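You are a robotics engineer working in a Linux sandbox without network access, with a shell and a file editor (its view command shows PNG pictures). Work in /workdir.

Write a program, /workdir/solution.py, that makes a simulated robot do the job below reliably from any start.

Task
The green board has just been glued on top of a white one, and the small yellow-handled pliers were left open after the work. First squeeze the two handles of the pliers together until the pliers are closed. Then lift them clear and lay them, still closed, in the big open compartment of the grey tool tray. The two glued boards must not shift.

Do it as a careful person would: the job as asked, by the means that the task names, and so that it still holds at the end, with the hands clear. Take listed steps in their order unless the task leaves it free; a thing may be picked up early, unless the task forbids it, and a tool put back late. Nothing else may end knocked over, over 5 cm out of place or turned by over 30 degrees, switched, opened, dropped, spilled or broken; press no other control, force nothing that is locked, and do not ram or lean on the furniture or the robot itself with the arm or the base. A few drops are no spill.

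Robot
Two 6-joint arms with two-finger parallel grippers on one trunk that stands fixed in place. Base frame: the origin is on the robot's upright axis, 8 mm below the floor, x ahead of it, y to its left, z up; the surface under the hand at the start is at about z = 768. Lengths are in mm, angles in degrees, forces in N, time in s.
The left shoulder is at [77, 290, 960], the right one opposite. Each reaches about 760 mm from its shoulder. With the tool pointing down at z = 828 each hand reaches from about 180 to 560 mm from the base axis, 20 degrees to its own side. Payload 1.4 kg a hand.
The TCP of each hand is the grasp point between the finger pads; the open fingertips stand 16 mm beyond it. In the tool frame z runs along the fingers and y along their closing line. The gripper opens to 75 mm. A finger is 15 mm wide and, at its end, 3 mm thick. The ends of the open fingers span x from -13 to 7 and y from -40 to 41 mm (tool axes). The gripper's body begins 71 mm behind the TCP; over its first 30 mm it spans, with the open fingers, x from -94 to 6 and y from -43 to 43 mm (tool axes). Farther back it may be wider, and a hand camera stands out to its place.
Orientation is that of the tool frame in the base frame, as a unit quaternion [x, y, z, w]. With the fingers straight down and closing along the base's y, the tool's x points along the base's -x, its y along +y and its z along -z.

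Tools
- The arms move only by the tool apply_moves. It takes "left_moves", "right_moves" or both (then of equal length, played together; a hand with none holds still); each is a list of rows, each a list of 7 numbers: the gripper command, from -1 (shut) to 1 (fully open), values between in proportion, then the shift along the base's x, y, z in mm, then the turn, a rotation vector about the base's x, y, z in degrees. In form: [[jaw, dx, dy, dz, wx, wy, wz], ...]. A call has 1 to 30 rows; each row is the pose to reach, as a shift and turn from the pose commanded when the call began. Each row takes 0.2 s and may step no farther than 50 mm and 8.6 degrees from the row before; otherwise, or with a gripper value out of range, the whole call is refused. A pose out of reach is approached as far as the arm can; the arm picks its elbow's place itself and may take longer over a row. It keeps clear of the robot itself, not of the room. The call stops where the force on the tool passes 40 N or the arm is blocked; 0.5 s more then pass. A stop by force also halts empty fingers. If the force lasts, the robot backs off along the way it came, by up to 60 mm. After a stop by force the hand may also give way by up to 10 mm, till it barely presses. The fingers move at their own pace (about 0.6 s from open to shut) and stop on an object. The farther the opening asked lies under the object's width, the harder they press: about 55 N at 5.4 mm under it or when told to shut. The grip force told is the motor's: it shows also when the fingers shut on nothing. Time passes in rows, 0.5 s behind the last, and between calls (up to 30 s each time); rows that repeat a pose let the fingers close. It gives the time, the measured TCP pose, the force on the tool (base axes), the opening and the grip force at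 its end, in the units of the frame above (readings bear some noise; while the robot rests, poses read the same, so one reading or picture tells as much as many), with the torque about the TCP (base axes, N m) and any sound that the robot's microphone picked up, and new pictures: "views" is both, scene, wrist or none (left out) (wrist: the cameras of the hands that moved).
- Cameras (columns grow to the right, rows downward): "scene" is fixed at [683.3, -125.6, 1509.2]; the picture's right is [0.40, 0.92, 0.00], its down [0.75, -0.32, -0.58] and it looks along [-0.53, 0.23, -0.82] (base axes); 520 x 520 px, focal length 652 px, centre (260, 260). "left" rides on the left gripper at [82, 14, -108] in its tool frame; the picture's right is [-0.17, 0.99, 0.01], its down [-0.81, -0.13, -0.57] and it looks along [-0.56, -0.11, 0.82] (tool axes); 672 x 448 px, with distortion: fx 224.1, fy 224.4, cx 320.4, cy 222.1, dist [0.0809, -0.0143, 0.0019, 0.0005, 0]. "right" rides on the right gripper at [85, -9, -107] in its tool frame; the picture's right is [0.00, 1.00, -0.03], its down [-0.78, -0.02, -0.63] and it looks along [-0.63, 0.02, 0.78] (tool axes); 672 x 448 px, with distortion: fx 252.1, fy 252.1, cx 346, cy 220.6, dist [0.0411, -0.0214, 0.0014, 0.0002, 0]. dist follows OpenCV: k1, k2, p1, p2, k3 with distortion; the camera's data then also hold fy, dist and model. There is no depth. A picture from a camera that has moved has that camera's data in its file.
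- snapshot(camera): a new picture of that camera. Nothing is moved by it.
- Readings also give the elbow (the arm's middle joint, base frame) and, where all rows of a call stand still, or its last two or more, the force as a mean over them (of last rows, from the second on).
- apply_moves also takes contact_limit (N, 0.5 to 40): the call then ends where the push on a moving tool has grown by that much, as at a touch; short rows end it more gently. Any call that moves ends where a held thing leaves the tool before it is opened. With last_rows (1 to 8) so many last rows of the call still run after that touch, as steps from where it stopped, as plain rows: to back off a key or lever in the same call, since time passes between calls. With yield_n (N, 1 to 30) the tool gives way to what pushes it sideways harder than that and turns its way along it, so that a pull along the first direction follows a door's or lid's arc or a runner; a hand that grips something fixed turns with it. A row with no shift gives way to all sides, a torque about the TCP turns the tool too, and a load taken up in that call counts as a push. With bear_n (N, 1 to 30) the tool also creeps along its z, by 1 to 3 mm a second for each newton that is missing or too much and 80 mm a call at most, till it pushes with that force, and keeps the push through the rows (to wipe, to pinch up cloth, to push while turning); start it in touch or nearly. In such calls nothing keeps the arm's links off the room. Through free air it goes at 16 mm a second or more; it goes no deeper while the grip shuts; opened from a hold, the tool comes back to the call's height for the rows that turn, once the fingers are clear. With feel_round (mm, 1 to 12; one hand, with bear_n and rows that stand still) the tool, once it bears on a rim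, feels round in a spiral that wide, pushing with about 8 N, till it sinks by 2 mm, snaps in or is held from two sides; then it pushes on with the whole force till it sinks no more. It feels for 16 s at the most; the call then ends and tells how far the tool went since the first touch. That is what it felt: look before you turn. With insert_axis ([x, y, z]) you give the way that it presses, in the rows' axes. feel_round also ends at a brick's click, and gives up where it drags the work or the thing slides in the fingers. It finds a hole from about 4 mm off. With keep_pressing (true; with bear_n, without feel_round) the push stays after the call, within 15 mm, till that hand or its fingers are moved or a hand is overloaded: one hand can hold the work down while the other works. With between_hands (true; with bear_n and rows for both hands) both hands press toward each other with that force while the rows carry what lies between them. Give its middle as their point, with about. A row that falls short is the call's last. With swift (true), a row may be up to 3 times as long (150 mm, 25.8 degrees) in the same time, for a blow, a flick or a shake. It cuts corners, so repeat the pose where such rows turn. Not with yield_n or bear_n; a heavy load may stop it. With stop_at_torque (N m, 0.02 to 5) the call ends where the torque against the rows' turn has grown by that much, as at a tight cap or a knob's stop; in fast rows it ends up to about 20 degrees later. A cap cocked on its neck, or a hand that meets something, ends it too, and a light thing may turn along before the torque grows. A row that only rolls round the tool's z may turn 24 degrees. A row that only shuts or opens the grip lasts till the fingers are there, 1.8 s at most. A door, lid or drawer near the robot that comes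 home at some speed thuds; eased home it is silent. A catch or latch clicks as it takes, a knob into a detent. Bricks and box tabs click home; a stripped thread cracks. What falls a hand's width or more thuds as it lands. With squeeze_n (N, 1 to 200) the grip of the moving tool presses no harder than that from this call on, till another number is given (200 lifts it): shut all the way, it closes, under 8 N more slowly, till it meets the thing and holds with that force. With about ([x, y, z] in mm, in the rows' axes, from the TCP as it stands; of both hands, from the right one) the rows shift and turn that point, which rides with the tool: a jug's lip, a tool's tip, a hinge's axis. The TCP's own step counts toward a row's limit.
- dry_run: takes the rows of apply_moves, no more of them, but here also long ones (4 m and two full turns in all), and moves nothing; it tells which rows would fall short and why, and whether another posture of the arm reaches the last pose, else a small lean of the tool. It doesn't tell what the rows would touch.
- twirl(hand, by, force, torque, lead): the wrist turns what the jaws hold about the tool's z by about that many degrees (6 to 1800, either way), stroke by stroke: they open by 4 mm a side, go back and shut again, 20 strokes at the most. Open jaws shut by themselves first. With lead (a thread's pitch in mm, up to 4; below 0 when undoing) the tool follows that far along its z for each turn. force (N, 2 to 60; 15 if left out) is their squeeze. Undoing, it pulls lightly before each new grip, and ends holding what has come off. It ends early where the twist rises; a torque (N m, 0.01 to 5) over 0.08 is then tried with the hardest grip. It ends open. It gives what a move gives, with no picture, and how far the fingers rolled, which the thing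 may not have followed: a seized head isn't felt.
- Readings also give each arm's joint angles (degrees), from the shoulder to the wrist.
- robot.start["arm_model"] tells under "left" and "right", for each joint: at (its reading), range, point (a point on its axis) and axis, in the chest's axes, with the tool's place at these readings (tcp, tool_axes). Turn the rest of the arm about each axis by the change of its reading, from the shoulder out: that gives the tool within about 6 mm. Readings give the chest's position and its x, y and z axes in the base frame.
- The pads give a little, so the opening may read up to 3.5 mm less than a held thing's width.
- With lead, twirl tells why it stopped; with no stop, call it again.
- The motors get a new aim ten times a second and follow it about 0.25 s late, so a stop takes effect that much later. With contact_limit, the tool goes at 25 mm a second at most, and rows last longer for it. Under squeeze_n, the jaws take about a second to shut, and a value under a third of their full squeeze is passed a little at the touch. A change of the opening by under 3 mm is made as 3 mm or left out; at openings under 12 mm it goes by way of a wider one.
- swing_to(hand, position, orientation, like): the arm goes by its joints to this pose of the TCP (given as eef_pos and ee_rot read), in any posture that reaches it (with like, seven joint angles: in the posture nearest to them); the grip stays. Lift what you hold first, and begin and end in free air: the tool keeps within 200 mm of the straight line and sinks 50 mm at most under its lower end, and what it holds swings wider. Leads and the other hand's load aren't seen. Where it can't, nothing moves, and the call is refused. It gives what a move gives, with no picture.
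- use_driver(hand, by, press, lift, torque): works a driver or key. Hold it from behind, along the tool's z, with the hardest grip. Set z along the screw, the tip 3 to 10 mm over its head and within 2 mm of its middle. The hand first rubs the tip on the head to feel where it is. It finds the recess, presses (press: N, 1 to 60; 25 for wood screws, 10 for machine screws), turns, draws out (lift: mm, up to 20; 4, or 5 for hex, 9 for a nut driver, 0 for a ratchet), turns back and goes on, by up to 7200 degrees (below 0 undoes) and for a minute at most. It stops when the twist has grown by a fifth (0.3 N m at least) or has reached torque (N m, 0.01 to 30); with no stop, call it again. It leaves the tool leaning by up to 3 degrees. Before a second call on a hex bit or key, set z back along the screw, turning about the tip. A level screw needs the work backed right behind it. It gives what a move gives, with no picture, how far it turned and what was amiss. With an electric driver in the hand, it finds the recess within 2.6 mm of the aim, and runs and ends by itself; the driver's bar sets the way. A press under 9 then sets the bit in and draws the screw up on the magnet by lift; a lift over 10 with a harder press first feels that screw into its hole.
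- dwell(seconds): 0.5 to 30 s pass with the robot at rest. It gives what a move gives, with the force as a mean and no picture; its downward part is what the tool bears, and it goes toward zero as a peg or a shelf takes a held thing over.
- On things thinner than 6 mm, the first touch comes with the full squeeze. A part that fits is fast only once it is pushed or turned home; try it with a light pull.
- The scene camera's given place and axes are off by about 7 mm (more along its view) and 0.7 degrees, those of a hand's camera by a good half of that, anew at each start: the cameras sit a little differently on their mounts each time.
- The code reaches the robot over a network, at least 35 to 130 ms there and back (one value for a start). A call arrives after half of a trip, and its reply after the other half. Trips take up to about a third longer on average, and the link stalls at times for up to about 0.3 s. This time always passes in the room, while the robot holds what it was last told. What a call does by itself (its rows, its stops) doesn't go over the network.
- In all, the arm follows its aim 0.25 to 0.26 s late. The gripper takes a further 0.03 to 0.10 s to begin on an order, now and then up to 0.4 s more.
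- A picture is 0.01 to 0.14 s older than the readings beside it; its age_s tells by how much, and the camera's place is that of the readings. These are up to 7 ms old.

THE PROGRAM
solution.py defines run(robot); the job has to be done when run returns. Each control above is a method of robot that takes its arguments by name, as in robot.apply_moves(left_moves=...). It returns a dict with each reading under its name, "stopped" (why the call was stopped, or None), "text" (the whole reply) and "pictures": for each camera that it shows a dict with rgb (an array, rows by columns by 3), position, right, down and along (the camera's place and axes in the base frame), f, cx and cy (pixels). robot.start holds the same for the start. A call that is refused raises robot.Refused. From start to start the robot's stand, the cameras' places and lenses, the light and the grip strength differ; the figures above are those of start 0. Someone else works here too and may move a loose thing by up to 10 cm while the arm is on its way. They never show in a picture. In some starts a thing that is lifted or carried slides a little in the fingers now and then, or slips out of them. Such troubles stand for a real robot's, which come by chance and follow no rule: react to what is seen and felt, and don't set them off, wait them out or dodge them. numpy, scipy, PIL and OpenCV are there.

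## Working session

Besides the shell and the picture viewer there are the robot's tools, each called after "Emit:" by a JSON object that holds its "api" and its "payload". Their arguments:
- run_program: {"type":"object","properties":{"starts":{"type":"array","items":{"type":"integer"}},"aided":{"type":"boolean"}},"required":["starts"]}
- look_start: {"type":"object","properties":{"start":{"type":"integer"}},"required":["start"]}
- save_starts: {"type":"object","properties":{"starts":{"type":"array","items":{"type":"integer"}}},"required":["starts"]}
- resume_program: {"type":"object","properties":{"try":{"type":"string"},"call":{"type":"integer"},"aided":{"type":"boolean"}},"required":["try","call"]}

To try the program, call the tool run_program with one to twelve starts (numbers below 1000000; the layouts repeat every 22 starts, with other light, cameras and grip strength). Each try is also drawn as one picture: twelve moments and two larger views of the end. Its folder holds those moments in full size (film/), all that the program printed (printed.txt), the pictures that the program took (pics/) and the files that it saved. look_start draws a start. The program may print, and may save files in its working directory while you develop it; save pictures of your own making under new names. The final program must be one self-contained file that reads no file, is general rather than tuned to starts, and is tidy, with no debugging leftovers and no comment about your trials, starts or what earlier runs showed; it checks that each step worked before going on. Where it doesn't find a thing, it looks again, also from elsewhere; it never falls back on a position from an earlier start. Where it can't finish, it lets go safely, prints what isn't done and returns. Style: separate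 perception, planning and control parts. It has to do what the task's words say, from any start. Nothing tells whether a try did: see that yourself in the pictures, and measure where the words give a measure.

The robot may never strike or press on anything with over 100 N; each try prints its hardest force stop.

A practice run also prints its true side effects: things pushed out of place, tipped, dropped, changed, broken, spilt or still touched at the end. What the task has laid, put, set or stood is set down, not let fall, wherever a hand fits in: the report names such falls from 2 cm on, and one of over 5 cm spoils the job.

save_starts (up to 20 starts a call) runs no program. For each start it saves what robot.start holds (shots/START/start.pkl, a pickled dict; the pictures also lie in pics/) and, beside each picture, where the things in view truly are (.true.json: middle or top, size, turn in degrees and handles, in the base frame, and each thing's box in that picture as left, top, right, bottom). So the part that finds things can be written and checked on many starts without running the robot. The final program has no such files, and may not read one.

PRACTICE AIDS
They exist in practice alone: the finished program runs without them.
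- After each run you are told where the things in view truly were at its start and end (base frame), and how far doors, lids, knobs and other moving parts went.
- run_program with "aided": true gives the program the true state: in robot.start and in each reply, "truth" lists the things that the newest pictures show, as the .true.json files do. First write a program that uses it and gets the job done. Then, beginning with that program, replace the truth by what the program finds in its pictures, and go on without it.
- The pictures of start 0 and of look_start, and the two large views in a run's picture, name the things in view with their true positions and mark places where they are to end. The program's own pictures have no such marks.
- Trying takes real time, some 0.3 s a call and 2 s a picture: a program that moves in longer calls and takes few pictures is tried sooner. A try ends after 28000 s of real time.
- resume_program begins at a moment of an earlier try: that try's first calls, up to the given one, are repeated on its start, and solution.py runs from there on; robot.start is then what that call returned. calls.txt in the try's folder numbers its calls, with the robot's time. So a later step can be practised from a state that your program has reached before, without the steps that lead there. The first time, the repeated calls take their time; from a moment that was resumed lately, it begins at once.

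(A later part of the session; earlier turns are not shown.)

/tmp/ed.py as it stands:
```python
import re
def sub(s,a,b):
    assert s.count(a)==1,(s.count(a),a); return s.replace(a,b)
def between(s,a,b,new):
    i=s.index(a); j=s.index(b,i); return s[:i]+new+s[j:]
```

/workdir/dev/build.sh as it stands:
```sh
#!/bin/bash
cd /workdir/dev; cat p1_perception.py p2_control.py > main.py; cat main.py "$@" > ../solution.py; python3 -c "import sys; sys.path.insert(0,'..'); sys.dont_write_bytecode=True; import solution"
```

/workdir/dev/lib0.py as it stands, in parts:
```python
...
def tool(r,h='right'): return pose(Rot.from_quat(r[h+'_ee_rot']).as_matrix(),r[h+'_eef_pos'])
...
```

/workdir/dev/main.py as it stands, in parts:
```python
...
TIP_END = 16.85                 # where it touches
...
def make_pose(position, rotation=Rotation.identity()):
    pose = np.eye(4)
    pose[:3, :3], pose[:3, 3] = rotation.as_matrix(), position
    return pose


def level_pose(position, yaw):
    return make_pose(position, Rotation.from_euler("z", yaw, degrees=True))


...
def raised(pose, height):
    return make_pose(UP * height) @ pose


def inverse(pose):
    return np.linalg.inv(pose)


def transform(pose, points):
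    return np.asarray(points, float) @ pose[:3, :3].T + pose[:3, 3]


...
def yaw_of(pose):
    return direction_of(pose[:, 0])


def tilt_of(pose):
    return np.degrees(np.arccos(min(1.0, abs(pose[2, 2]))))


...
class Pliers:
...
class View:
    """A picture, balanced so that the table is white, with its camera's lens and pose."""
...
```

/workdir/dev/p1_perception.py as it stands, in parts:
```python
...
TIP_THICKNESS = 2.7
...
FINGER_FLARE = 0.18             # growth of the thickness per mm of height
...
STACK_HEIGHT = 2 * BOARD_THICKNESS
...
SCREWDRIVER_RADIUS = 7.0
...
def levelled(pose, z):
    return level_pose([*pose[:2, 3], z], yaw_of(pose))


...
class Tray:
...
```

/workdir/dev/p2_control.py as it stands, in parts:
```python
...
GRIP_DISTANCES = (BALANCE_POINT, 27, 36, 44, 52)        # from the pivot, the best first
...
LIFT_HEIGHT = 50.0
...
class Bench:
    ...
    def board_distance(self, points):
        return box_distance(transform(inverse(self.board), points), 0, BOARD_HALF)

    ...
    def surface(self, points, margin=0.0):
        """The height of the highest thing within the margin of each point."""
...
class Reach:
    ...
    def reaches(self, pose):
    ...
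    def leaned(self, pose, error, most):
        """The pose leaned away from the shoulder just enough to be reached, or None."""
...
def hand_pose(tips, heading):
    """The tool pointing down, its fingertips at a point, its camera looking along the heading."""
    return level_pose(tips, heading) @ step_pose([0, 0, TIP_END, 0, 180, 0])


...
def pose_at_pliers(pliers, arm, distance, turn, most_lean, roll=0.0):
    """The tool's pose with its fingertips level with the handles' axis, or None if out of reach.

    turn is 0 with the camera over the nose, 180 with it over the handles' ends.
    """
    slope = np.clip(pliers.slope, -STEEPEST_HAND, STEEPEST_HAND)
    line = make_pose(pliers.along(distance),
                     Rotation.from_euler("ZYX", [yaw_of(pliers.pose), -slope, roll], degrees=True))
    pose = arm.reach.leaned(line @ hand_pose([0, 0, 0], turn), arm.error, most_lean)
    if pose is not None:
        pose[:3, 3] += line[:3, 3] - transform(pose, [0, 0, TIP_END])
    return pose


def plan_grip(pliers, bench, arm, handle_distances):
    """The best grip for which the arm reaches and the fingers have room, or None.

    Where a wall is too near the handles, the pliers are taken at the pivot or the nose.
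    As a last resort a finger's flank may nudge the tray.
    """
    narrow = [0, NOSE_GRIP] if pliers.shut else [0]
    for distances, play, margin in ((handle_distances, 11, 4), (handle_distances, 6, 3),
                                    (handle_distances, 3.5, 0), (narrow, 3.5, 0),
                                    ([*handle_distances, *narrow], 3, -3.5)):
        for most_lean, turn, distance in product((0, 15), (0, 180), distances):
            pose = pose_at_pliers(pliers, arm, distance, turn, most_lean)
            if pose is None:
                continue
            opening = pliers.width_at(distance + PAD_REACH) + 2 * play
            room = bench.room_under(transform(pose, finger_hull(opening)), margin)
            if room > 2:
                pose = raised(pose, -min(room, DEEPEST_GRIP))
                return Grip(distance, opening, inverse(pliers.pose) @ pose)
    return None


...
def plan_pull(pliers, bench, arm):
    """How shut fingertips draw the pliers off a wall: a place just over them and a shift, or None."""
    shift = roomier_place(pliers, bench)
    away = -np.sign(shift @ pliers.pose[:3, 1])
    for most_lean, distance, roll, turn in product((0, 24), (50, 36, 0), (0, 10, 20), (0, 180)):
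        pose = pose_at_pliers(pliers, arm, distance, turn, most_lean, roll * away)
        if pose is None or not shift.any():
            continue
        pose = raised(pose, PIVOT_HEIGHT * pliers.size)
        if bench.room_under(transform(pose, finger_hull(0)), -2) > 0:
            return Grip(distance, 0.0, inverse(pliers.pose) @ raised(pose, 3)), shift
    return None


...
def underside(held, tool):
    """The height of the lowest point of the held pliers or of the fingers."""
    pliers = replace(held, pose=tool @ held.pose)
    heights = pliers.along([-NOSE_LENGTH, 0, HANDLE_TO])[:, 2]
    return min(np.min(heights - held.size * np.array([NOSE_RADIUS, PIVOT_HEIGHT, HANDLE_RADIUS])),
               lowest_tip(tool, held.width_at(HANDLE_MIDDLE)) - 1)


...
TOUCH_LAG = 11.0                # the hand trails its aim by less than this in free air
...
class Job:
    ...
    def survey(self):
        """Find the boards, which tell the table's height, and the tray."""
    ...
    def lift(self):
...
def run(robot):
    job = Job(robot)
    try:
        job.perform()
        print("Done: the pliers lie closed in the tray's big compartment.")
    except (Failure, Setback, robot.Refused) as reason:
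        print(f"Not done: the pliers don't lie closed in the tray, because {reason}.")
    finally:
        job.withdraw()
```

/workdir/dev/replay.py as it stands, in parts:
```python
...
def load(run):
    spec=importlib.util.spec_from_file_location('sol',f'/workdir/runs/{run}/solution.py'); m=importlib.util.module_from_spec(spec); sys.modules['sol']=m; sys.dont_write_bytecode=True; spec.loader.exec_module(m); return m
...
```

View /tmp/a.png

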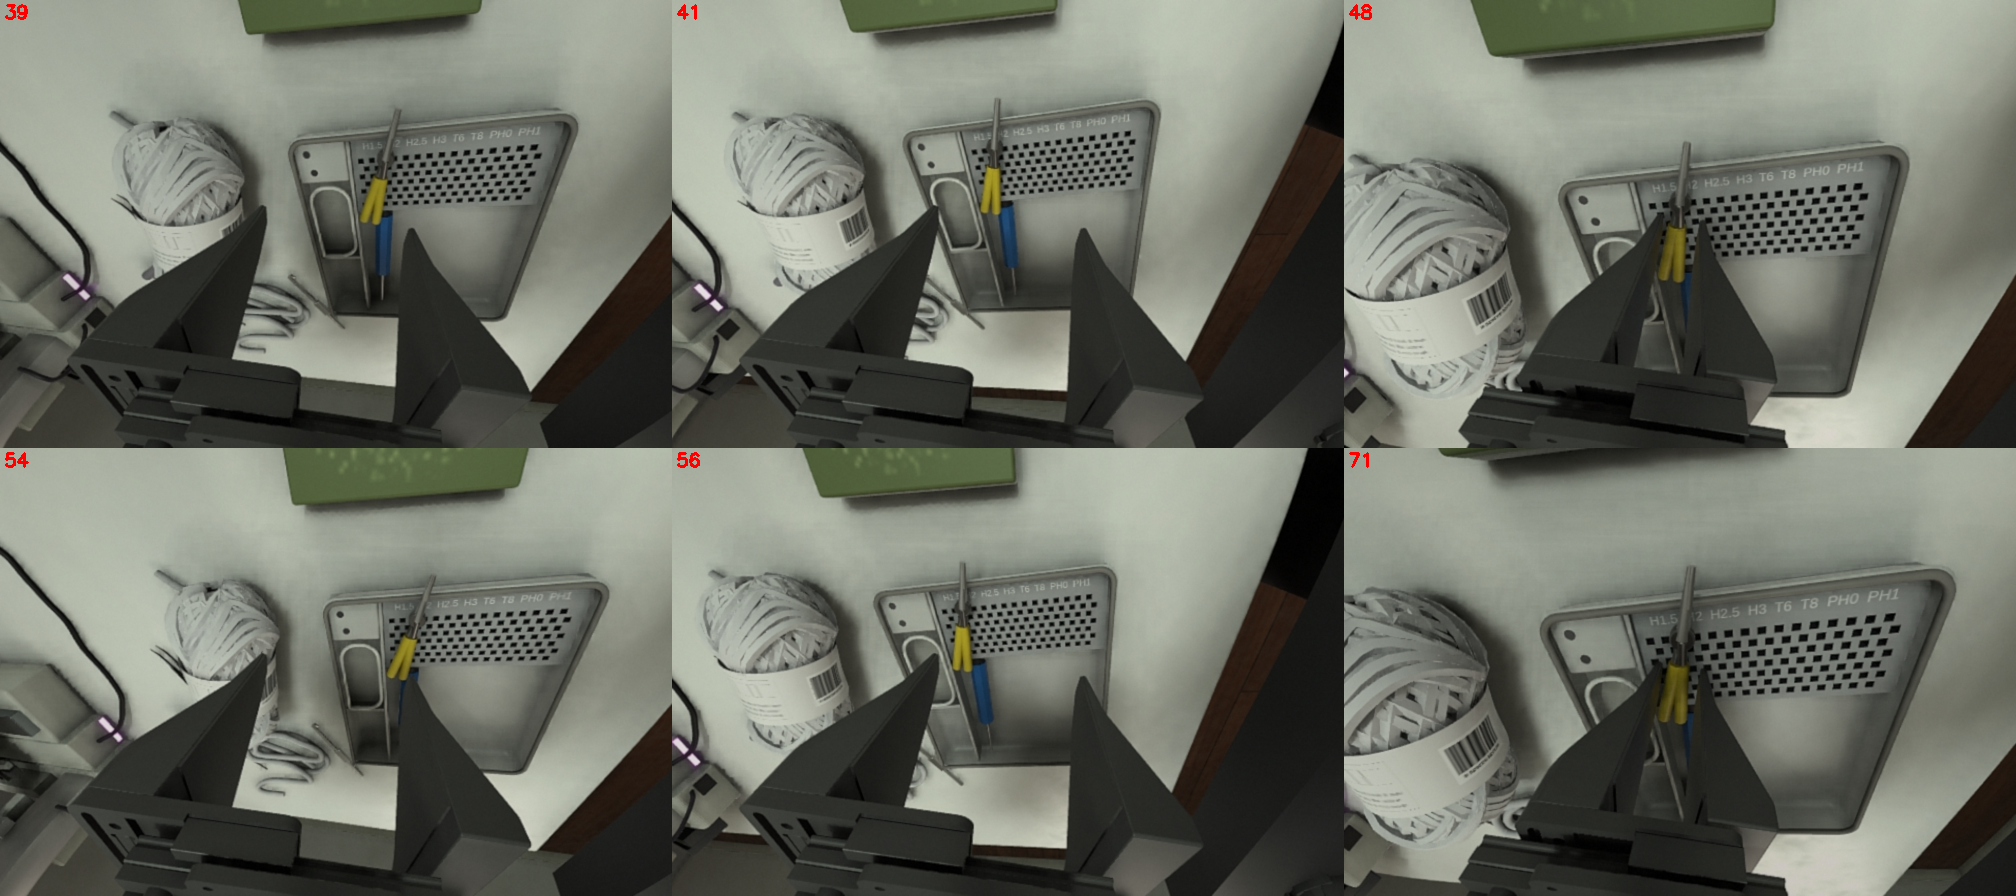

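```bash
cd /workdir/dev && python3 - <<'E'
import sys; sys.path.insert(0,'/tmp')
from ed import *
s=open('p2_control.py').read()
s=sub(s,'''    pose = arm.reach.leaned(line @ hand_pose([0, 0, 0], turn), arm.error, most_lean)
    if pose is not None:
        pose[:3, 3] += line[:3, 3] - transform(pose, [0, 0, TIP_END])
    return pose
''','''    above = raised(line @ hand_pose([0, 0, 0], turn), LIFT_HEIGHT)
    pose = arm.reach.leaned(above, arm.error, most_lean)
    if pose is None:
        return None
    pose[:3, 3] += line[:3, 3] - transform(pose, [0, 0, TIP_END])
    return pose if arm.reach.reaches(pose @ inverse(arm.error)) else None
''')
s=sub(s,'product((0, 15), (0, 180), distances)','product((0, 21), (0, 180), distances)')
s=sub(s,'product((0, 24), (50, 36, 0)','product((0, 27), (50, 36, 0)')
s=sub(s,'''print(f"Not done: the pliers don't lie closed in the tray, because {reason}.")''','''print(f"Not done: the pliers weren't seen lying closed in the tray; {reason}.")''')
open('p2_control.py','w').write(s)
E
./build.sh; awk 'length>100{print FILENAME":"FNR": "length": "$0}' p1_perception.py p2_control.py; python3 -m pyflakes ../solution.py 2>&1 | head
cat > /tmp/t3.py <<'E'
import sys,pickle; sys.path.insert(0,'/workdir/dev')
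from main import *
L=pickle.load(open('/workdir/runs/036_start60/log.pkl','rb'))
class Rb: start=L[0][2]
j=Job(Rb); j.scene_view=lambda:View([r for n,k,r in L if n=='snapshot'][0]['pictures']['scene'],0.7); j.survey()
j.arm.error=make_pose([0,0,8])
b=j.bench
for y in range(-260,200,40):
    o=[]
    for x in range(260,560,40):
        z=float(b.surface(np.array([x,y,0.])))+5
        g=plan_grip(Pliers(level_pose([x,y,z],60)@make_pose([-20,0,0]),1,4.5),b,j.arm,GRIP_DISTANCES)
        o.append('   --   ' if g is None else '%3d/%2d%s '%(g.distance,tilt_of(g.tool),' ' if abs(yaw_of(g.tool))>90 else 'r'))
    print('%4d'%y,*o)
E
python3 /tmp/t3.py
```

```text
p1_perception.py:155: 101:         return Tray(make_pose((self.pose[:3, 3] - eye) * (ratio - 1)) @ self.pose, self.size * ratio)
p2_control.py:36: 113:         return np.linalg.norm(spots[..., None, :2] - self.screwdriver, axis=-1).min(axis=-1) - SCREWDRIVER_RADIUS
p2_control.py:147: 103:     return np.array([[x, side * (opening / 2 + part * (TIP_THICKNESS + FINGER_FLARE * h)), TIP_END - h]
p2_control.py:240: 102:     """How shut fingertips draw the pliers off a wall: a place just over them and a shift, or None."""
p2_control.py:254: 103:     """The level shift that keeps pliers which lie beside the boards from brushing them in the lift."""
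p2_control.py:255: 105:     beside = underside(held, tool) < bench.board[2, 3] - 4 and 0 < bench.board_distance(tool[:3, 3]) < 70
p2_control.py:291: 103:         upright = tray.pose @ make_pose(places[rooms.argmax()] * tray.size) @ turn @ inverse(held.pose)
p2_control.py:393: 103:         """Go straight to a pose, turning the way the wrist allows and leaning where reach needs it."""
p2_control.py:419: 102:             astray = np.linalg.norm(miss) if rest > 3 and np.linalg.norm(self.pull) < TOUCH_LAG else 0
p2_control.py:478: 103:         view.pose = arm.pose @ (inverse(arm.reading) @ view.pose if self.mount is None else self.mount)
p2_control.py:533: 101:         """Ever new views of the table, from the scene camera and from the hand in several places."""
p2_control.py:548: 101:                 bench.board, bench.table_z = levelled(board, board[2, 3]), board[2, 3] - STACK_HEIGHT
p2_control.py:613: 105:         """Bring the fingers down to the grip, looking after each stage; give the pliers as last seen."""
p2_control.py:667: 103:             raise Setback("the pliers didn't close" if excess > 0 else "the fingers missed the pliers")
python3.13: No module named pyflakes
-260  20/ 0    20/ 0    20/ 0    20/ 0    20/ 0    20/ 0    20/ 0    20/ 0  
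-220  20/ 0    20/ 0    20/ 0    20/ 0    20/ 0    20/ 0    20/ 0    20/ 0  
-180  20/ 0    20/ 0    20/ 0    20/ 0    20/ 0    20/ 0    20/ 0    20/ 3  
-140  20/ 0    20/ 0    20/ 0   -22/ 0    20/ 0    20/ 0   -22/ 0    20/ 5  
-100  20/ 0    20/ 0    20/ 0    20/ 0    20/ 0    20/ 0    20/ 2    20/ 8  
 -60  20/ 0    20/ 0    20/ 0    20/ 0    20/ 0    20/ 0    52/11    20/15  
 -20  20/ 0     0/ 0     0/ 0      --       --     20/ 2    20/12     0/14  
  20  20/ 0    44/ 0    27/ 0    27/ 0   -22/ 0    20/11    20/14   -22/15  
  60  20/ 0    52/ 0    20/ 0    20/ 3   -22/ 0    20/17      --    -22/20  
 100   0/ 0    52/ 5    20/ 5    20/ 8      --      0/17      --       --   
 140   0/ 0    52/14    20/12    20/18      --    -22/20      --       --   
 180   0/ 5    36/17    20/20     0/21   -22/20      --       --       --   
```

```bash
cd /workdir/dev && python3 - <<'E'
import sys; sys.path.insert(0,'/tmp')
from ed import *
s=open('p1_perception.py').read()
s=sub(s,'''        return Tray(make_pose((self.pose[:3, 3] - eye) * (ratio - 1)) @ self.pose, self.size * ratio)
''','''        shift = (self.pose[:3, 3] - eye) * (ratio - 1)
        return Tray(make_pose(shift) @ self.pose, self.size * ratio)
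''')
open('p1_perception.py','w').write(s)
s=open('p2_control.py').read()
s=sub(s,'''        return np.linalg.norm(spots[..., None, :2] - self.screwdriver, axis=-1).min(axis=-1) - SCREWDRIVER_RADIUS
''','''        distances = np.linalg.norm(spots[..., None, :2] - self.screwdriver, axis=-1)
        return distances.min(axis=-1) - SCREWDRIVER_RADIUS
''')
s=sub(s,'''    return np.array([[x, side * (opening / 2 + part * (TIP_THICKNESS + FINGER_FLARE * h)), TIP_END - h]
                     for h in range(0, 29, 4) for side in (-1, 1) for part in (0, 1)
''','''    return np.array([[x, side * (opening / 2 + y), TIP_END - h]
                     for h in range(0, 29, 4) for side in (-1, 1)
                     for y in (0, TIP_THICKNESS + FINGER_FLARE * h)
''')
s=sub(s,'''"""How shut fingertips draw the pliers off a wall: a place just over them and a shift, or None."""''','''"""A place for the shut fingertips and a shift that draws the pliers off a wall, or None."""''')
s=sub(s,'''    """The level shift that keeps pliers which lie beside the boards from brushing them in the lift."""
    beside = underside(held, tool) < bench.board[2, 3] - 4 and 0 < bench.board_distance(tool[:3, 3]) < 70
''','''    """The level shift that keeps pliers beside the boards from brushing them in the lift."""
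    beside = (underside(held, tool) < bench.board[2, 3] - 4
              and 0 < bench.board_distance(tool[:3, 3]) < 70)
''')
s=sub(s,'''        upright = tray.pose @ make_pose(places[rooms.argmax()] * tray.size) @ turn @ inverse(held.pose)
''','''        place = make_pose(places[rooms.argmax()] * tray.size)
        upright = tray.pose @ place @ turn @ inverse(held.pose)
''')
s=sub(s,'''"""Go straight to a pose, turning the way the wrist allows and leaning where reach needs it."""''','''"""Go straight to a pose, turning as the wrist allows and leaning where reach needs it."""''')
s=sub(s,'''            astray = np.linalg.norm(miss) if rest > 3 and np.linalg.norm(self.pull) < TOUCH_LAG else 0
''','''            may_steer = rest > 3 and np.linalg.norm(self.pull) < TOUCH_LAG
            astray = np.linalg.norm(miss) if may_steer else 0
''')
s=sub(s,'''        view.pose = arm.pose @ (inverse(arm.reading) @ view.pose if self.mount is None else self.mount)
''','''        mount = inverse(arm.reading) @ view.pose if self.mount is None else self.mount
        view.pose = arm.pose @ mount
''')
s=sub(s,'''"""Ever new views of the table, from the scene camera and from the hand in several places."""''','''"""Ever new views of the table, from the scene camera and the hand in several places."""''')
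s=sub(s,'''                bench.board, bench.table_z = levelled(board, board[2, 3]), board[2, 3] - STACK_HEIGHT
''','''                bench.board = levelled(board, board[2, 3])
                bench.table_z = board[2, 3] - STACK_HEIGHT
''')
s=sub(s,'''"""Bring the fingers down to the grip, looking after each stage; give the pliers as last seen."""''','''"""Go down to the grip, looking after each stage; give the pliers as last seen."""''')
s=sub(s,'''"the pliers didn't close" if excess > 0 else "the fingers missed the pliers"''','''"the pliers didn't close" if excess > 0 else "the grip missed the pliers"''')
open('p2_control.py','w').write(s)
E
./build.sh; awk 'length>100{print FILENAME":"FNR": "length": "$0}' ../solution.py; python3 - <<'E'
import ast,re,collections
src=open('/workdir/solution.py').read(); t=ast.parse(src)
names=[n.name for n in ast.walk(t) if isinstance(n,(ast.FunctionDef,ast.ClassDef))]+[x.id for n in t.body if isinstance(n,ast.Assign) for x in ast.walk(n.targets[0]) if isinstance(x,ast.Name)]
print([n for n in names if len(re.findall(r'\b'+n+r'\b',src))<2])
E
grep -n -i -E "debug|trial[s ]|start [0-9]|open\(|truth|dbg" ../solution.py; md5sum ../solution.py
```

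```text
['run']
300:                                                 trial / doubt], step).x
432:                                                 trial / doubt], step).x
738:            trial = stepped(pose, np.r_[0, 0, 0, -across * lean])
739:            if self.reaches(trial @ inverse(error)):
6a9da3a28a06ce0a8573b555eece47fb  ../solution.py
```

Emit:
{"api": "run_program", "payload": {"starts": [111,112,113,114,115,116,117,118,119,120,121]}}

```text
start 111: the program ran to its end; ended at 99 s after 57 calls; force stops 0; side effects: none; picture: runs/037_start111/film.png
truly, at the start (base frame, mm): small pliers middle [388.0, -116.0, 794.0], turned -180.0 degrees; pliers handle middle [382.0, -106.0, 795.0], turned to 0.0 degrees (shut -16.0, open 3.0); grey tool tray top [315.0, 115.0, 769.0], turned -180.0 degrees; green printed cover middle [388.0, -116.0, 784.0], turned -180.0 degrees; white printed plaque middle [388.0, -116.0, 772.0], turned -180.0 degrees; blue screwdriver middle [372.0, 112.0, 778.0], turned -180.0 degrees; grey tool tray middle [337.0, 83.0, 779.0], turned -180.0 degrees; crochet hook middle [446.0, 200.0, 769.0], turned -180.0 degrees; white yarn skein middle [519.0, 51.0, 805.0], turned -11.0 degrees; white yarn length middle [529.0, 211.0, 774.0]; tweezer leg middle [587.0, 113.0, 771.0], turned to -0.0 degrees (shut 0.0, open 6.0); yarn end middle [561.0, -8.0, 772.0]; black tweezers middle [589.0, 119.0, 773.0], turned -180.0 degrees; hex driver middle [608.0, 197.0, 772.0], turned -180.0 degrees; white printed bracket middle [649.0, -274.0, 788.0], turned -180.0 degrees
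truly, at the end (base frame, mm): small pliers middle [309.0, 114.0, 774.0], turned -106.0 degrees; pliers handle middle [301.0, 116.0, 775.0], turned to -16.0 degrees (shut -16.0, open 3.0); grey tool tray top [315.0, 115.0, 769.0], turned -180.0 degrees; green printed cover middle [388.0, -116.0, 784.0], turned -180.0 degrees; white printed plaque middle [388.0, -116.0, 772.0], turned -180.0 degrees; grey tool tray middle [337.0, 83.0, 779.0], turned -180.0 degrees; blue screwdriver middle [372.0, 112.0, 778.0], turned -180.0 degrees; crochet hook middle [446.0, 200.0, 769.0], turned -180.0 degrees; white yarn skein middle [519.0, 51.0, 805.0], turned -11.0 degrees; white yarn length middle [529.0, 211.0, 774.0]; yarn end middle [561.0, -8.0, 772.0]; tweezer leg middle [587.0, 113.0, 771.0], turned to -0.0 degrees (shut 0.0, open 6.0); black tweezers middle [589.0, 119.0, 773.0], turned -180.0 degrees; hex driver middle [608.0, 197.0, 772.0], turned -180.0 degrees
truly, parts that move: pliers handle turns from -16 (shut) to 3 (open) degrees: 0 at the start, -16 to 0 on the way, -16 at the end; tweezer leg turns from 0 (shut) to 6 (open) degrees: -0 at the start, -0 to -0 on the way, -0 at the end
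Done: the pliers lie closed in the tray's big compartment.

start 112: the program ran to its end; ended at 100 s after 56 calls; force stops 0; side effects: none; picture: runs/037_start112/film.png
truly, at the start (base frame, mm): small pliers middle [354.0, -228.0, 780.0], turned 174.0 degrees; pliers handle middle [349.0, -216.0, 781.0], turned to -0.0 degrees (shut -16.0, open 3.0); grey tool tray top [309.0, 2.0, 755.0], turned 179.0 degrees; green printed cover middle [354.0, -228.0, 770.0], turned 174.0 degrees; white printed plaque middle [354.0, -228.0, 758.0], turned 174.0 degrees; grey tool tray middle [331.0, -31.0, 765.0], turned 179.0 degrees; blue screwdriver middle [365.0, 1.0, 763.0], turned 174.0 degrees; crochet hook middle [448.0, 79.0, 755.0], turned 174.0 degrees; white yarn skein middle [504.0, -77.0, 791.0], turned -17.0 degrees; white yarn length middle [518.0, 83.0, 760.0]; yarn end middle [539.0, -140.0, 758.0]; tweezer leg middle [578.0, -23.0, 756.0], turned to -0.0 degrees (shut 0.0, open 6.0); hex driver middle [608.0, 58.0, 757.0], turned 174.0 degrees
truly, at the end (base frame, mm): small pliers middle [300.0, -3.0, 760.0], turned 172.0 degrees; pliers handle middle [301.0, 6.0, 761.0], turned to -16.0 degrees (shut -16.0, open 3.0); grey tool tray top [309.0, 2.0, 755.0], turned 179.0 degrees; green printed cover middle [354.0, -228.0, 770.0], turned 174.0 degrees; white printed plaque middle [354.0, -228.0, 758.0], turned 174.0 degrees; blue screwdriver middle [365.0, 1.0, 763.0], turned 174.0 degrees; grey tool tray middle [331.0, -31.0, 765.0], turned 179.0 degrees; crochet hook middle [448.0, 79.0, 755.0], turned 174.0 degrees; white yarn skein middle [504.0, -77.0, 791.0], turned -17.0 degrees; white yarn length middle [518.0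, 83.0, 760.0]; tweezer leg middle [578.0, -23.0, 756.0], turned to -0.0 degrees (shut 0.0, open 6.0); hex driver middle [608.0, 58.0, 757.0], turned 174.0 degrees
truly, parts that move: pliers handle turns from -16 (shut) to 3 (open) degrees: -0 at the start, -16 to -0 on the way, -16 at the end; tweezer leg turns from 0 (shut) to 6 (open) degrees: -0 at the start, -0 to -0 on the way, -0 at the end
Done: the pliers lie closed in the tray's big compartment.

start 113: the program ran to its end; ended at 90 s after 53 calls; force stops 0; side effects: none; picture: runs/037_start113/film.png
truly, at the start (base frame, mm): small pliers middle [417.0, -161.0, 792.0], turned 175.0 degrees; pliers handle middle [412.0, -150.0, 793.0], turned to -0.0 degrees (shut -16.0, open 3.0); grey tool tray top [365.0, 76.0, 767.0], turned 175.0 degrees; green printed cover middle [417.0, -161.0, 782.0], turned 175.0 degrees; white printed plaque middle [417.0, -161.0, 770.0], turned 175.0 degrees; grey tool tray middle [384.0, 41.0, 777.0], turned 175.0 degrees; blue screwdriver middle [422.0, 68.0, 775.0], turned 175.0 degrees; crochet hook middle [503.0, 148.0, 767.0], turned 175.0 degrees; white yarn skein middle [562.0, -7.0, 803.0], turned -16.0 degrees; white yarn length middle [572.0, 151.0, 771.0]; tweezer leg middle [636.0, 49.0, 768.0], turned to -0.0 degrees (shut 0.0, open 6.0)
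truly, at the end (base frame, mm): small pliers middle [359.0, 77.0, 772.0], turned -112.0 degrees; pliers handle middle [351.0, 80.0, 773.0], turned to -16.0 degrees (shut -16.0, open 3.0); grey tool tray top [365.0, 76.0, 767.0], turned 175.0 degrees; green printed cover middle [417.0, -161.0, 782.0], turned 175.0 degrees; white printed plaque middle [417.0, -161.0, 770.0], turned 175.0 degrees; grey tool tray middle [384.0, 41.0, 777.0], turned 175.0 degrees; blue screwdriver middle [422.0, 68.0, 775.0], turned 175.0 degrees; crochet hook middle [503.0, 148.0, 767.0], turned 175.0 degrees; white yarn skein middle [562.0, -7.0, 803.0], turned -16.0 degrees; white yarn length middle [572.0, 151.0, 771.0]; tweezer leg middle [636.0, 49.0, 768.0], turned to -0.0 degrees (shut 0.0, open 6.0); hex driver middle [664.0, 131.0, 769.0], turned 175.0 degrees
truly, parts that move: pliers handle turns from -16 (shut) to 3 (open) degrees: -0 at the start, -16 to -0 on the way, -16 at the end; tweezer leg turns from 0 (shut) to 6 (open) degrees: -0 at the start, -0 to -0 on the way, -0 at the end
Done: the pliers lie closed in the tray's big compartment.

start 114: the program ran to its end; ended at 120 s after 80 calls; force stops 0; side effects: none; picture: runs/037_start114/film.png
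truly, at the start (base frame, mm): small pliers middle [443.0, -86.0, 793.0], turned -176.0 degrees; pliers handle middle [436.0, -75.0, 794.0], turned to -0.0 degrees (shut -16.0, open 3.0); grey tool tray top [354.0, 136.0, 767.0], turned -176.0 degrees; green printed cover middle [443.0, -86.0, 783.0], turned -176.0 degrees; white printed plaque middle [443.0, -86.0, 771.0], turned -176.0 degrees; grey tool tray middle [378.0, 105.0, 778.0], turned -176.0 degrees; blue screwdriver middle [412.0, 141.0, 776.0], turned -176.0 degrees; crochet hook middle [481.0, 233.0, 768.0], turned -176.0 degrees; white yarn skein middle [563.0, 90.0, 804.0], turned -7.0 degrees; white yarn length middle [560.0, 262.0, 772.0]; tweezer leg middle [627.0, 156.0, 769.0], turned to -0.0 degrees (shut 0.0, open 6.0); hex driver middle [642.0, 241.0, 770.0], turned -176.0 degrees
truly, at the end (base frame, mm): small pliers middle [348.0, 135.0, 773.0], turned -104.0 degrees; pliers handle middle [339.0, 137.0, 774.0], turned to -16.0 degrees (shut -16.0, open 3.0); grey tool tray top [354.0, 136.0, 767.0], turned -176.0 degrees; green printed cover middle [443.0, -86.0, 783.0], turned -176.0 degrees; white printed plaque middle [443.0, -86.0, 771.0], turned -176.0 degrees; grey tool tray middle [378.0, 105.0, 778.0], turned -176.0 degrees; blue screwdriver middle [412.0, 141.0, 776.0], turned -176.0 degrees; crochet hook middle [481.0, 233.0, 768.0], turned -176.0 degrees; white yarn skein middle [563.0, 90.0, 804.0], turned -7.0 degrees; white yarn length middle [560.0, 262.0, 772.0]; tweezer leg middle [627.0, 156.0, 769.0], turned to -0.0 degrees (shut 0.0, open 6.0); hex driver middle [642.0, 241.0, 770.0], turned -176.0 degrees
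truly, parts that move: pliers handle turns from -16 (shut) to 3 (open) degrees: -0 at the start, -16 to -0 on the way, -16 at the end; tweezer leg turns from 0 (shut) to 6 (open) degrees: -0 at the start, -0 to -0 on the way, -0 at the end
Done: the pliers lie closed in the tray's big compartment.

start 115: the program ran to its end; ended at 94 s after 52 calls; force stops 0; side effects: none; picture: runs/037_start115/film.png
truly, at the start (base frame, mm): small pliers middle [355.0, -150.0, 790.0], turned -176.0 degrees; pliers handle middle [349.0, -141.0, 790.0], turned to -0.0 degrees (shut -16.0, open 3.0); grey tool tray top [270.0, 75.0, 764.0], turned -176.0 degrees; green printed cover middle [355.0, -150.0, 780.0], turned -176.0 degrees; white printed plaque middle [355.0, -150.0, 768.0], turned -176.0 degrees; grey tool tray middle [294.0, 45.0, 775.0], turned -176.0 degrees; blue screwdriver middle [326.0, 76.0, 773.0], turned -176.0 degrees; white yarn skein middle [477.0, 24.0, 801.0], turned -7.0 degrees; crochet hook middle [396.0, 168.0, 765.0], turned -176.0 degrees; white yarn length middle [480.0, 188.0, 769.0]; yarn end middle [522.0, -32.0, 768.0]; white printed bracket middle [625.0, -294.0, 783.0], turned -176.0 degrees; tweezer leg middle [541.0, 90.0, 766.0], turned to -0.0 degrees (shut 0.0, open 6.0); black tweezers middle [542.0, 96.0, 768.0], turned -176.0 degrees; hex driver middle [557.0, 175.0, 768.0], turned -176.0 degrees
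truly, at the end (base frame, mm): small pliers middle [263.0, 68.0, 770.0], turned 176.0 degrees; pliers handle middle [263.0, 76.0, 770.0], turned to -16.0 degrees (shut -16.0, open 3.0); grey tool tray top [270.0, 75.0, 764.0], turned -176.0 degrees; green printed cover middle [355.0, -150.0, 780.0], turned -176.0 degrees; white printed plaque middle [355.0, -150.0, 768.0], turned -176.0 degrees; blue screwdriver middle [326.0, 76.0, 773.0], turned -176.0 degrees; grey tool tray middle [294.0, 45.0, 775.0], turned -176.0 degrees; crochet hook middle [396.0, 168.0, 765.0], turned -176.0 degrees; white yarn skein middle [477.0, 24.0, 801.0], turned -7.0 degrees; white yarn length middle [480.0, 188.0, 769.0]; tweezer leg middle [541.0, 90.0, 766.0], turned to -0.0 degrees (shut 0.0, open 6.0); black tweezers middle [542.0, 96.0, 768.0], turned -176.0 degrees; yarn end middle [522.0, -32.0, 768.0]; hex driver middle [557.0, 175.0, 768.0], turned -176.0 degrees
truly, parts that move: pliers handle turns from -16 (shut) to 3 (open) degrees: -0 at the start, -16 to -0 on the way, -16 at the end; tweezer leg turns from 0 (shut) to 6 (open) degrees: -0 at the start, -0 to -0 on the way, -0 at the end
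Done: the pliers lie closed in the tray's big compartment.

start 116: the program ran to its end; ended at 179 s after 116 calls; force stops 0; side effects: pliers tipped; picture: runs/037_start116/film.png
truly, at the start (base frame, mm): small pliers middle [425.0, -133.0, 798.0], turned -175.0 degrees; pliers handle middle [417.0, -122.0, 798.0], turned to -0.0 degrees (shut -16.0, open 3.0); grey tool tray top [333.0, 89.0, 772.0], turned -175.0 degrees; green printed cover middle [425.0, -133.0, 787.0], turned -175.0 degrees; white printed plaque middle [425.0, -133.0, 775.0], turned -175.0 degrees; grey tool tray middle [357.0, 60.0, 781.0], turned -175.0 degrees; blue screwdriver middle [388.0, 91.0, 780.0], turned -175.0 degrees; crochet hook middle [456.0, 186.0, 772.0], turned -175.0 degrees; white yarn skein middle [541.0, 45.0, 808.0], turned -6.0 degrees; white yarn length middle [530.0, 218.0, 776.0]; tweezer leg middle [604.0, 112.0, 774.0], turned to -0.0 degrees (shut 0.0, open 6.0); white printed bracket middle [699.0, -269.0, 793.0], turned -175.0 degrees; hex driver middle [617.0, 198.0, 775.0], turned -175.0 degrees
truly, at the end (base frame, mm): small pliers middle [331.0, 76.0, 778.0], turned 10.0 degrees; pliers handle middle [329.0, 85.0, 777.0], turned to -16.0 degrees (shut -16.0, open 3.0); grey tool tray top [333.0, 89.0, 772.0], turned -175.0 degrees; green printed cover middle [425.0, -133.0, 787.0], turned -175.0 degrees; white printed plaque middle [425.0, -133.0, 775.0], turned -175.0 degrees; grey tool tray middle [357.0, 60.0, 781.0], turned -175.0 degrees; blue screwdriver middle [388.0, 91.0, 780.0], turned -175.0 degrees; crochet hook middle [456.0, 186.0, 772.0], turned -175.0 degrees; white yarn skein middle [541.0,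 45.0, 808.0], turned -6.0 degrees; white yarn length middle [530.0, 218.0, 776.0]; tweezer leg middle [604.0, 112.0, 774.0], turned to -0.0 degrees (shut 0.0, open 6.0); hex driver middle [617.0, 198.0, 775.0], turned -175.0 degrees
truly, parts that move: pliers handle turns from -16 (shut) to 3 (open) degrees: -0 at the start, -16 to -0 on the way, -16 at the end; tweezer leg turns from 0 (shut) to 6 (open) degrees: -0 at the start, -0 to -0 on the way, -0 at the end
Trying again: the arm stopped (stopped in row 6 (right hand): the held thing left the tool; the commanded pose is now the measured one).
Done: the pliers lie closed in the tray's big compartment.

start 117: the program ran to its end; ended at 92 s after 54 calls; force stops 0; side effects: none; picture: runs/037_start117/film.png
truly, at the start (base frame, mm): small pliers middle [375.0, -174.0, 791.0], turned 180.0 degrees; pliers handle middle [370.0, -163.0, 791.0], turned to -0.1 degrees (shut -16.0, open 3.0); grey tool tray top [306.0, 56.0, 765.0], turned 180.0 degrees; green printed cover middle [375.0, -174.0, 781.0], turned 180.0 degrees; white printed plaque middle [375.0, -174.0, 769.0], turned 180.0 degrees; grey tool tray middle [327.0, 25.0, 775.0], turned 180.0 degrees; blue screwdriver middle [360.0, 53.0, 773.0], turned 180.0 degrees; white yarn skein middle [509.0, -8.0, 801.0], turned -11.0 degrees; crochet hook middle [438.0, 141.0, 765.0], turned 180.0 degrees; yarn end middle [550.0, -68.0, 769.0]; white yarn length middle [523.0, 162.0, 769.0]; tweezer leg middle [577.0, 53.0, 767.0], turned to -0.0 degrees (shut 0.0, open 6.0); hex driver middle [599.0, 136.0, 768.0], turned 180.0 degrees; white printed bracket middle [635.0, -336.0, 784.0], turned 180.0 degrees
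truly, at the end (base frame, mm): small pliers middle [300.0, 62.0, 771.0], turned -103.0 degrees; pliers handle middle [291.0, 64.0, 771.0], turned to -16.0 degrees (shut -16.0, open 3.0); grey tool tray top [307.0, 56.0, 765.0], turned 180.0 degrees; green printed cover middle [375.0, -174.0, 781.0], turned 180.0 degrees; white printed plaque middle [375.0, -174.0, 769.0], turned 180.0 degrees; grey tool tray middle [327.0, 25.0, 775.0], turned 180.0 degrees; blue screwdriver middle [360.0, 53.0, 773.0], turned 180.0 degrees; crochet hook middle [438.0, 141.0, 765.0], turned 180.0 degrees; white yarn skein middle [509.0, -8.0, 801.0], turned -11.0 degrees; white yarn length middle [523.0, 162.0, 769.0]; yarn end middle [550.0, -68.0, 769.0]; tweezer leg middle [577.0, 53.0, 767.0], turned to -0.0 degrees (shut 0.0, open 6.0); hex driver middle [599.0, 136.0, 768.0], turned 180.0 degrees
truly, parts that move: pliers handle turns from -16 (shut) to 3 (open) degrees: -0.1 at the start, -16 to -0.1 on the way, -16 at the end; tweezer leg turns from 0 (shut) to 6 (open) degrees: -0 at the start, -0 to -0 on the way, -0 at the end
Done: the pliers lie closed in the tray's big compartment.

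start 118: the program ran to its end; ended at 91 s after 52 calls; force stops 0; side effects: none; picture: runs/037_start118/film.png
truly, at the start (base frame, mm): small pliers middle [377.0, -155.0, 798.0], turned -178.0 degrees; pliers handle middle [370.0, -144.0, 798.0], turned to -0.0 degrees (shut -16.0, open 3.0); grey tool tray top [299.0, 73.0, 772.0], turned -178.0 degrees; green printed cover middle [377.0, -155.0, 787.0], turned -178.0 degrees; white printed plaque middle [377.0, -155.0, 775.0], turned -178.0 degrees; grey tool tray middle [322.0, 42.0, 782.0], turned -178.0 degrees; blue screwdriver middle [354.0, 71.0, 780.0], turned -178.0 degrees; white yarn skein middle [504.0, 15.0, 808.0], turned -9.0 degrees; crochet hook middle [428.0, 162.0, 772.0], turned -178.0 degrees; white yarn length middle [518.0, 179.0, 776.0]; tweezer leg middle [571.0, 78.0, 773.0], turned to -0.0 degrees (shut 0.0, open 6.0); white printed bracket middle [641.0, -308.0, 792.0], turned -178.0 degrees; hex driver middle [590.0, 163.0, 775.0], turned -178.0 degrees
truly, at the end (base frame, mm): small pliers middle [291.0, 68.0, 778.0], turned -104.0 degrees; pliers handle middle [282.0, 70.0, 778.0], turned to -16.0 degrees (shut -16.0, open 3.0); grey tool tray top [299.0, 73.0, 772.0], turned -178.0 degrees; green printed cover middle [377.0, -155.0, 787.0], turned -178.0 degrees; white printed plaque middle [377.0, -155.0, 775.0], turned -178.0 degrees; grey tool tray middle [322.0, 42.0, 782.0], turned -178.0 degrees; blue screwdriver middle [354.0, 71.0, 780.0], turned -178.0 degrees; crochet hook middle [428.0, 162.0, 772.0], turned -178.0 degrees; white yarn skein middle [504.0, 15.0, 808.0], turned -9.0 degrees; white yarn length middle [518.0, 179.0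, 776.0]; tweezer leg middle [571.0, 78.0, 773.0], turned to -0.0 degrees (shut 0.0, open 6.0); hex driver middle [590.0, 163.0, 775.0], turned -178.0 degrees
truly, parts that move: pliers handle turns from -16 (shut) to 3 (open) degrees: -0 at the start, -16 to -0 on the way, -16 at the end; tweezer leg turns from 0 (shut) to 6 (open) degrees: -0 at the start, -0 to -0 on the way, -0 at the end
Done: the pliers lie closed in the tray's big compartment.

start 119: the program ran to its end; ended at 113 s after 69 calls; force stops 0; side effects: none; picture: runs/037_start119/film.png
truly, at the start (base frame, mm): small pliers middle [347.0, -143.0, 789.0], turned -180.0 degrees; pliers handle middle [340.0, -132.0, 789.0], turned to -0.0 degrees (shut -16.0, open 3.0); grey tool tray top [274.0, 87.0, 763.0], turned -180.0 degrees; green printed cover middle [347.0, -143.0, 778.0], turned -180.0 degrees; white printed plaque middle [347.0, -143.0, 766.0], turned -180.0 degrees; grey tool tray middle [296.0, 56.0, 773.0], turned -180.0 degrees; blue screwdriver middle [331.0, 85.0, 771.0], turned -180.0 degrees; white yarn skein middle [478.0, 24.0, 799.0], turned -11.0 degrees; crochet hook middle [406.0, 172.0, 763.0], turned -180.0 degrees; white printed bracket middle [607.0, -302.0, 784.0], turned -180.0 degrees; yarn end middle [520.0, -35.0, 766.0]; white yarn length middle [485.0, 189.0, 767.0]; tweezer leg middle [560.0, 64.0, 764.0], turned to -0.0 degrees (shut 0.0, open 6.0); black tweezers middle [563.0, 68.0, 766.0], turned 163.0 degrees; hex driver middle [567.0, 169.0, 766.0], turned -180.0 degrees
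truly, at the end (base frame, mm): small pliers middle [272.0, 89.0, 769.0], turned 177.0 degrees; pliers handle middle [273.0, 98.0, 769.0], turned to -16.0 degrees (shut -16.0, open 3.0); grey tool tray top [274.0, 87.0, 763.0], turned -180.0 degrees; green printed cover middle [347.0, -143.0, 778.0], turned -180.0 degrees; white printed plaque middle [347.0, -143.0, 766.0], turned -180.0 degrees; blue screwdriver middle [331.0, 85.0, 771.0], turned -180.0 degrees; grey tool tray middle [296.0, 56.0, 773.0], turned -180.0 degrees; crochet hook middle [406.0, 172.0, 763.0], turned -180.0 degrees; white yarn skein middle [478.0, 24.0, 799.0], turned -11.0 degrees; white yarn length middle [485.0, 189.0, 767.0]; yarn end middle [520.0, -35.0, 766.0]; hex driver middle [567.0, 169.0, 766.0], turned -180.0 degrees
truly, parts that move: pliers handle turns from -16 (shut) to 3 (open) degrees: -0 at the start, -16 to -0 on the way, -16 at the end; tweezer leg turns from 0 (shut) to 6 (open) degrees: -0 at the start, -0 to -0 on the way, -0 at the end
Done: the pliers lie closed in the tray's big compartment.

start 120: the program ran to its end; ended at 90 s after 53 calls; force stops 0; side effects: none; picture: runs/037_start120/film.png
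truly, at the start (base frame, mm): small pliers middle [332.0, -195.0, 789.0], turned 175.0 degrees; pliers handle middle [327.0, -184.0, 789.0], turned to -0.0 degrees (shut -16.0, open 3.0); grey tool tray top [287.0, 35.0, 763.0], turned 175.0 degrees; green printed cover middle [332.0, -195.0, 779.0], turned 175.0 degrees; white printed plaque middle [332.0, -195.0, 767.0], turned 175.0 degrees; grey tool tray middle [306.0, 1.0, 773.0], turned 175.0 degrees; blue screwdriver middle [336.0, 32.0, 772.0], turned 175.0 degrees; white yarn skein middle [478.0, -41.0, 799.0], turned -16.0 degrees; crochet hook middle [418.0, 114.0, 763.0], turned 175.0 degrees; white printed bracket middle [578.0, -376.0, 783.0], turned 175.0 degrees; yarn end middle [515.0, -103.0, 767.0]; white yarn length middle [502.0, 129.0, 767.0]; tweezer leg middle [551.0, 15.0, 765.0], turned to -0.0 degrees (shut 0.0, open 6.0); black tweezers middle [553.0, 21.0, 767.0], turned 175.0 degrees; hex driver middle [579.0, 97.0, 767.0], turned 175.0 degrees
truly, at the end (base frame, mm): small pliers middle [282.0, 37.0, 769.0], turned -121.0 degrees; pliers handle middle [275.0, 41.0, 769.0], turned to -16.0 degrees (shut -16.0, open 3.0); grey tool tray top [288.0, 35.0, 763.0], turned 175.0 degrees; green printed cover middle [332.0, -195.0, 779.0], turned 175.0 degrees; white printed plaque middle [332.0, -195.0, 767.0], turned 175.0 degrees; grey tool tray middle [306.0, 1.0, 773.0], turned 175.0 degrees; blue screwdriver middle [336.0, 32.0, 772.0], turned 175.0 degrees; crochet hook middle [418.0, 114.0, 763.0], turned 175.0 degrees; white yarn skein middle [478.0, -41.0, 799.0], turned -16.0 degrees; white yarn length middle [502.0, 129.0, 767.0]; yarn end middle [515.0, -103.0, 767.0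]; tweezer leg middle [551.0, 15.0, 765.0], turned to -0.0 degrees (shut 0.0, open 6.0); black tweezers middle [553.0, 21.0, 767.0], turned 175.0 degrees; hex driver middle [579.0, 97.0, 767.0], turned 175.0 degrees
truly, parts that move: pliers handle turns from -16 (shut) to 3 (open) degrees: -0 at the start, -16 to -0 on the way, -16 at the end; tweezer leg turns from 0 (shut) to 6 (open) degrees: -0 at the start, -0 to -0 on the way, -0 at the end
Done: the pliers lie closed in the tray's big compartment.

start 121: the program ran to its end; ended at 93 s after 56 calls; force stops 0; side effects: none; picture: runs/037_start121/film.png
truly, at the start (base frame, mm): small pliers middle [415.0, -150.0, 780.0], turned 174.0 degrees; pliers handle middle [410.0, -138.0, 781.0], turned to -0.1 degrees (shut -16.0, open 3.0); grey tool tray top [376.0, 84.0, 755.0], turned 175.0 degrees; green printed cover middle [415.0, -150.0, 770.0], turned 174.0 degrees; white printed plaque middle [415.0, -150.0, 758.0], turned 174.0 degrees; grey tool tray middle [394.0, 51.0, 765.0], turned 175.0 degrees; blue screwdriver middle [424.0, 78.0, 763.0], turned 174.0 degrees; crochet hook middle [509.0, 157.0, 755.0], turned 174.0 degrees; white yarn skein middle [564.0, 1.0, 791.0], turned -17.0 degrees; white yarn length middle [599.0, 170.0, 759.0]; white printed bracket middle [655.0, -337.0, 774.0], turned 174.0 degrees; tweezer leg middle [639.0, 55.0, 757.0], turned to -0.0 degrees (shut 0.0, open 6.0)
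truly, at the end (base frame, mm): small pliers middle [368.0, 83.0, 760.0], turned -121.0 degrees; pliers handle middle [360.0, 88.0, 761.0], turned to -16.0 degrees (shut -16.0, open 3.0); grey tool tray top [376.0, 84.0, 755.0], turned 175.0 degrees; green printed cover middle [415.0, -150.0, 770.0], turned 174.0 degrees; white printed plaque middle [415.0, -150.0, 758.0], turned 174.0 degrees; grey tool tray middle [394.0, 51.0, 765.0], turned 175.0 degrees; blue screwdriver middle [424.0, 78.0, 763.0], turned 174.0 degrees; crochet hook middle [509.0, 157.0, 755.0], turned 174.0 degrees; white yarn skein middle [564.0, 1.0, 791.0], turned -17.0 degrees; white yarn length middle [599.0, 170.0, 759.0]; tweezer leg middle [639.0, 55.0, 757.0], turned to -0.0 degrees (shut 0.0, open 6.0); hex driver middle [670.0, 136.0, 758.0], turned 174.0 degrees
truly, parts that move: pliers handle turns from -16 (shut) to 3 (open) degrees: -0.1 at the start, -16 to -0.1 on the way, -16 at the end; tweezer leg turns from 0 (shut) to 6 (open) degrees: -0 at the start, -0 to -0 on the way, -0 at the end
Done: the pliers lie closed in the tray's big compartment.
```

```bash
cd /workdir/runs/037_start116 && sed -n 24,40p calls.txt | tr '\n' ';'; python3 -c "
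from PIL import Image, ImageDraw
import glob
fs=sorted(glob.glob('pics/*right.png'))[7:15]+sorted(glob.glob('../037_start114/pics/*right.png'))[6:14]
W,H=448,299
im=Image.new('RGB',(W*4,H*4))
for i,f in enumerate(fs):
    a=Image.open(f).crop((130,40,578,339)); ImageDraw.Draw(a).text((4,4),f,fill='red'); im.paste(a,(W*(i%4),H*(i//4)))
im.save('/tmp/a.png')"
```

```text
24 38.1 s apply_moves;25 38.9 s apply_moves;26 39.7 s apply_moves;27 40.5 s apply_moves;28 44.2 s apply_moves;29 45.4 s apply_moves;30 48.2 s apply_moves;31 49.0 s apply_moves;32 52.8 s apply_moves;33 55.4 s apply_moves;34 60.6 s apply_moves;35 62.0 s apply_moves;36 63.6 s apply_moves;37 64.4 s apply_moves;38 65.6 s apply_moves;39 66.4 s apply_moves;40 69.2 s apply_moves;
```

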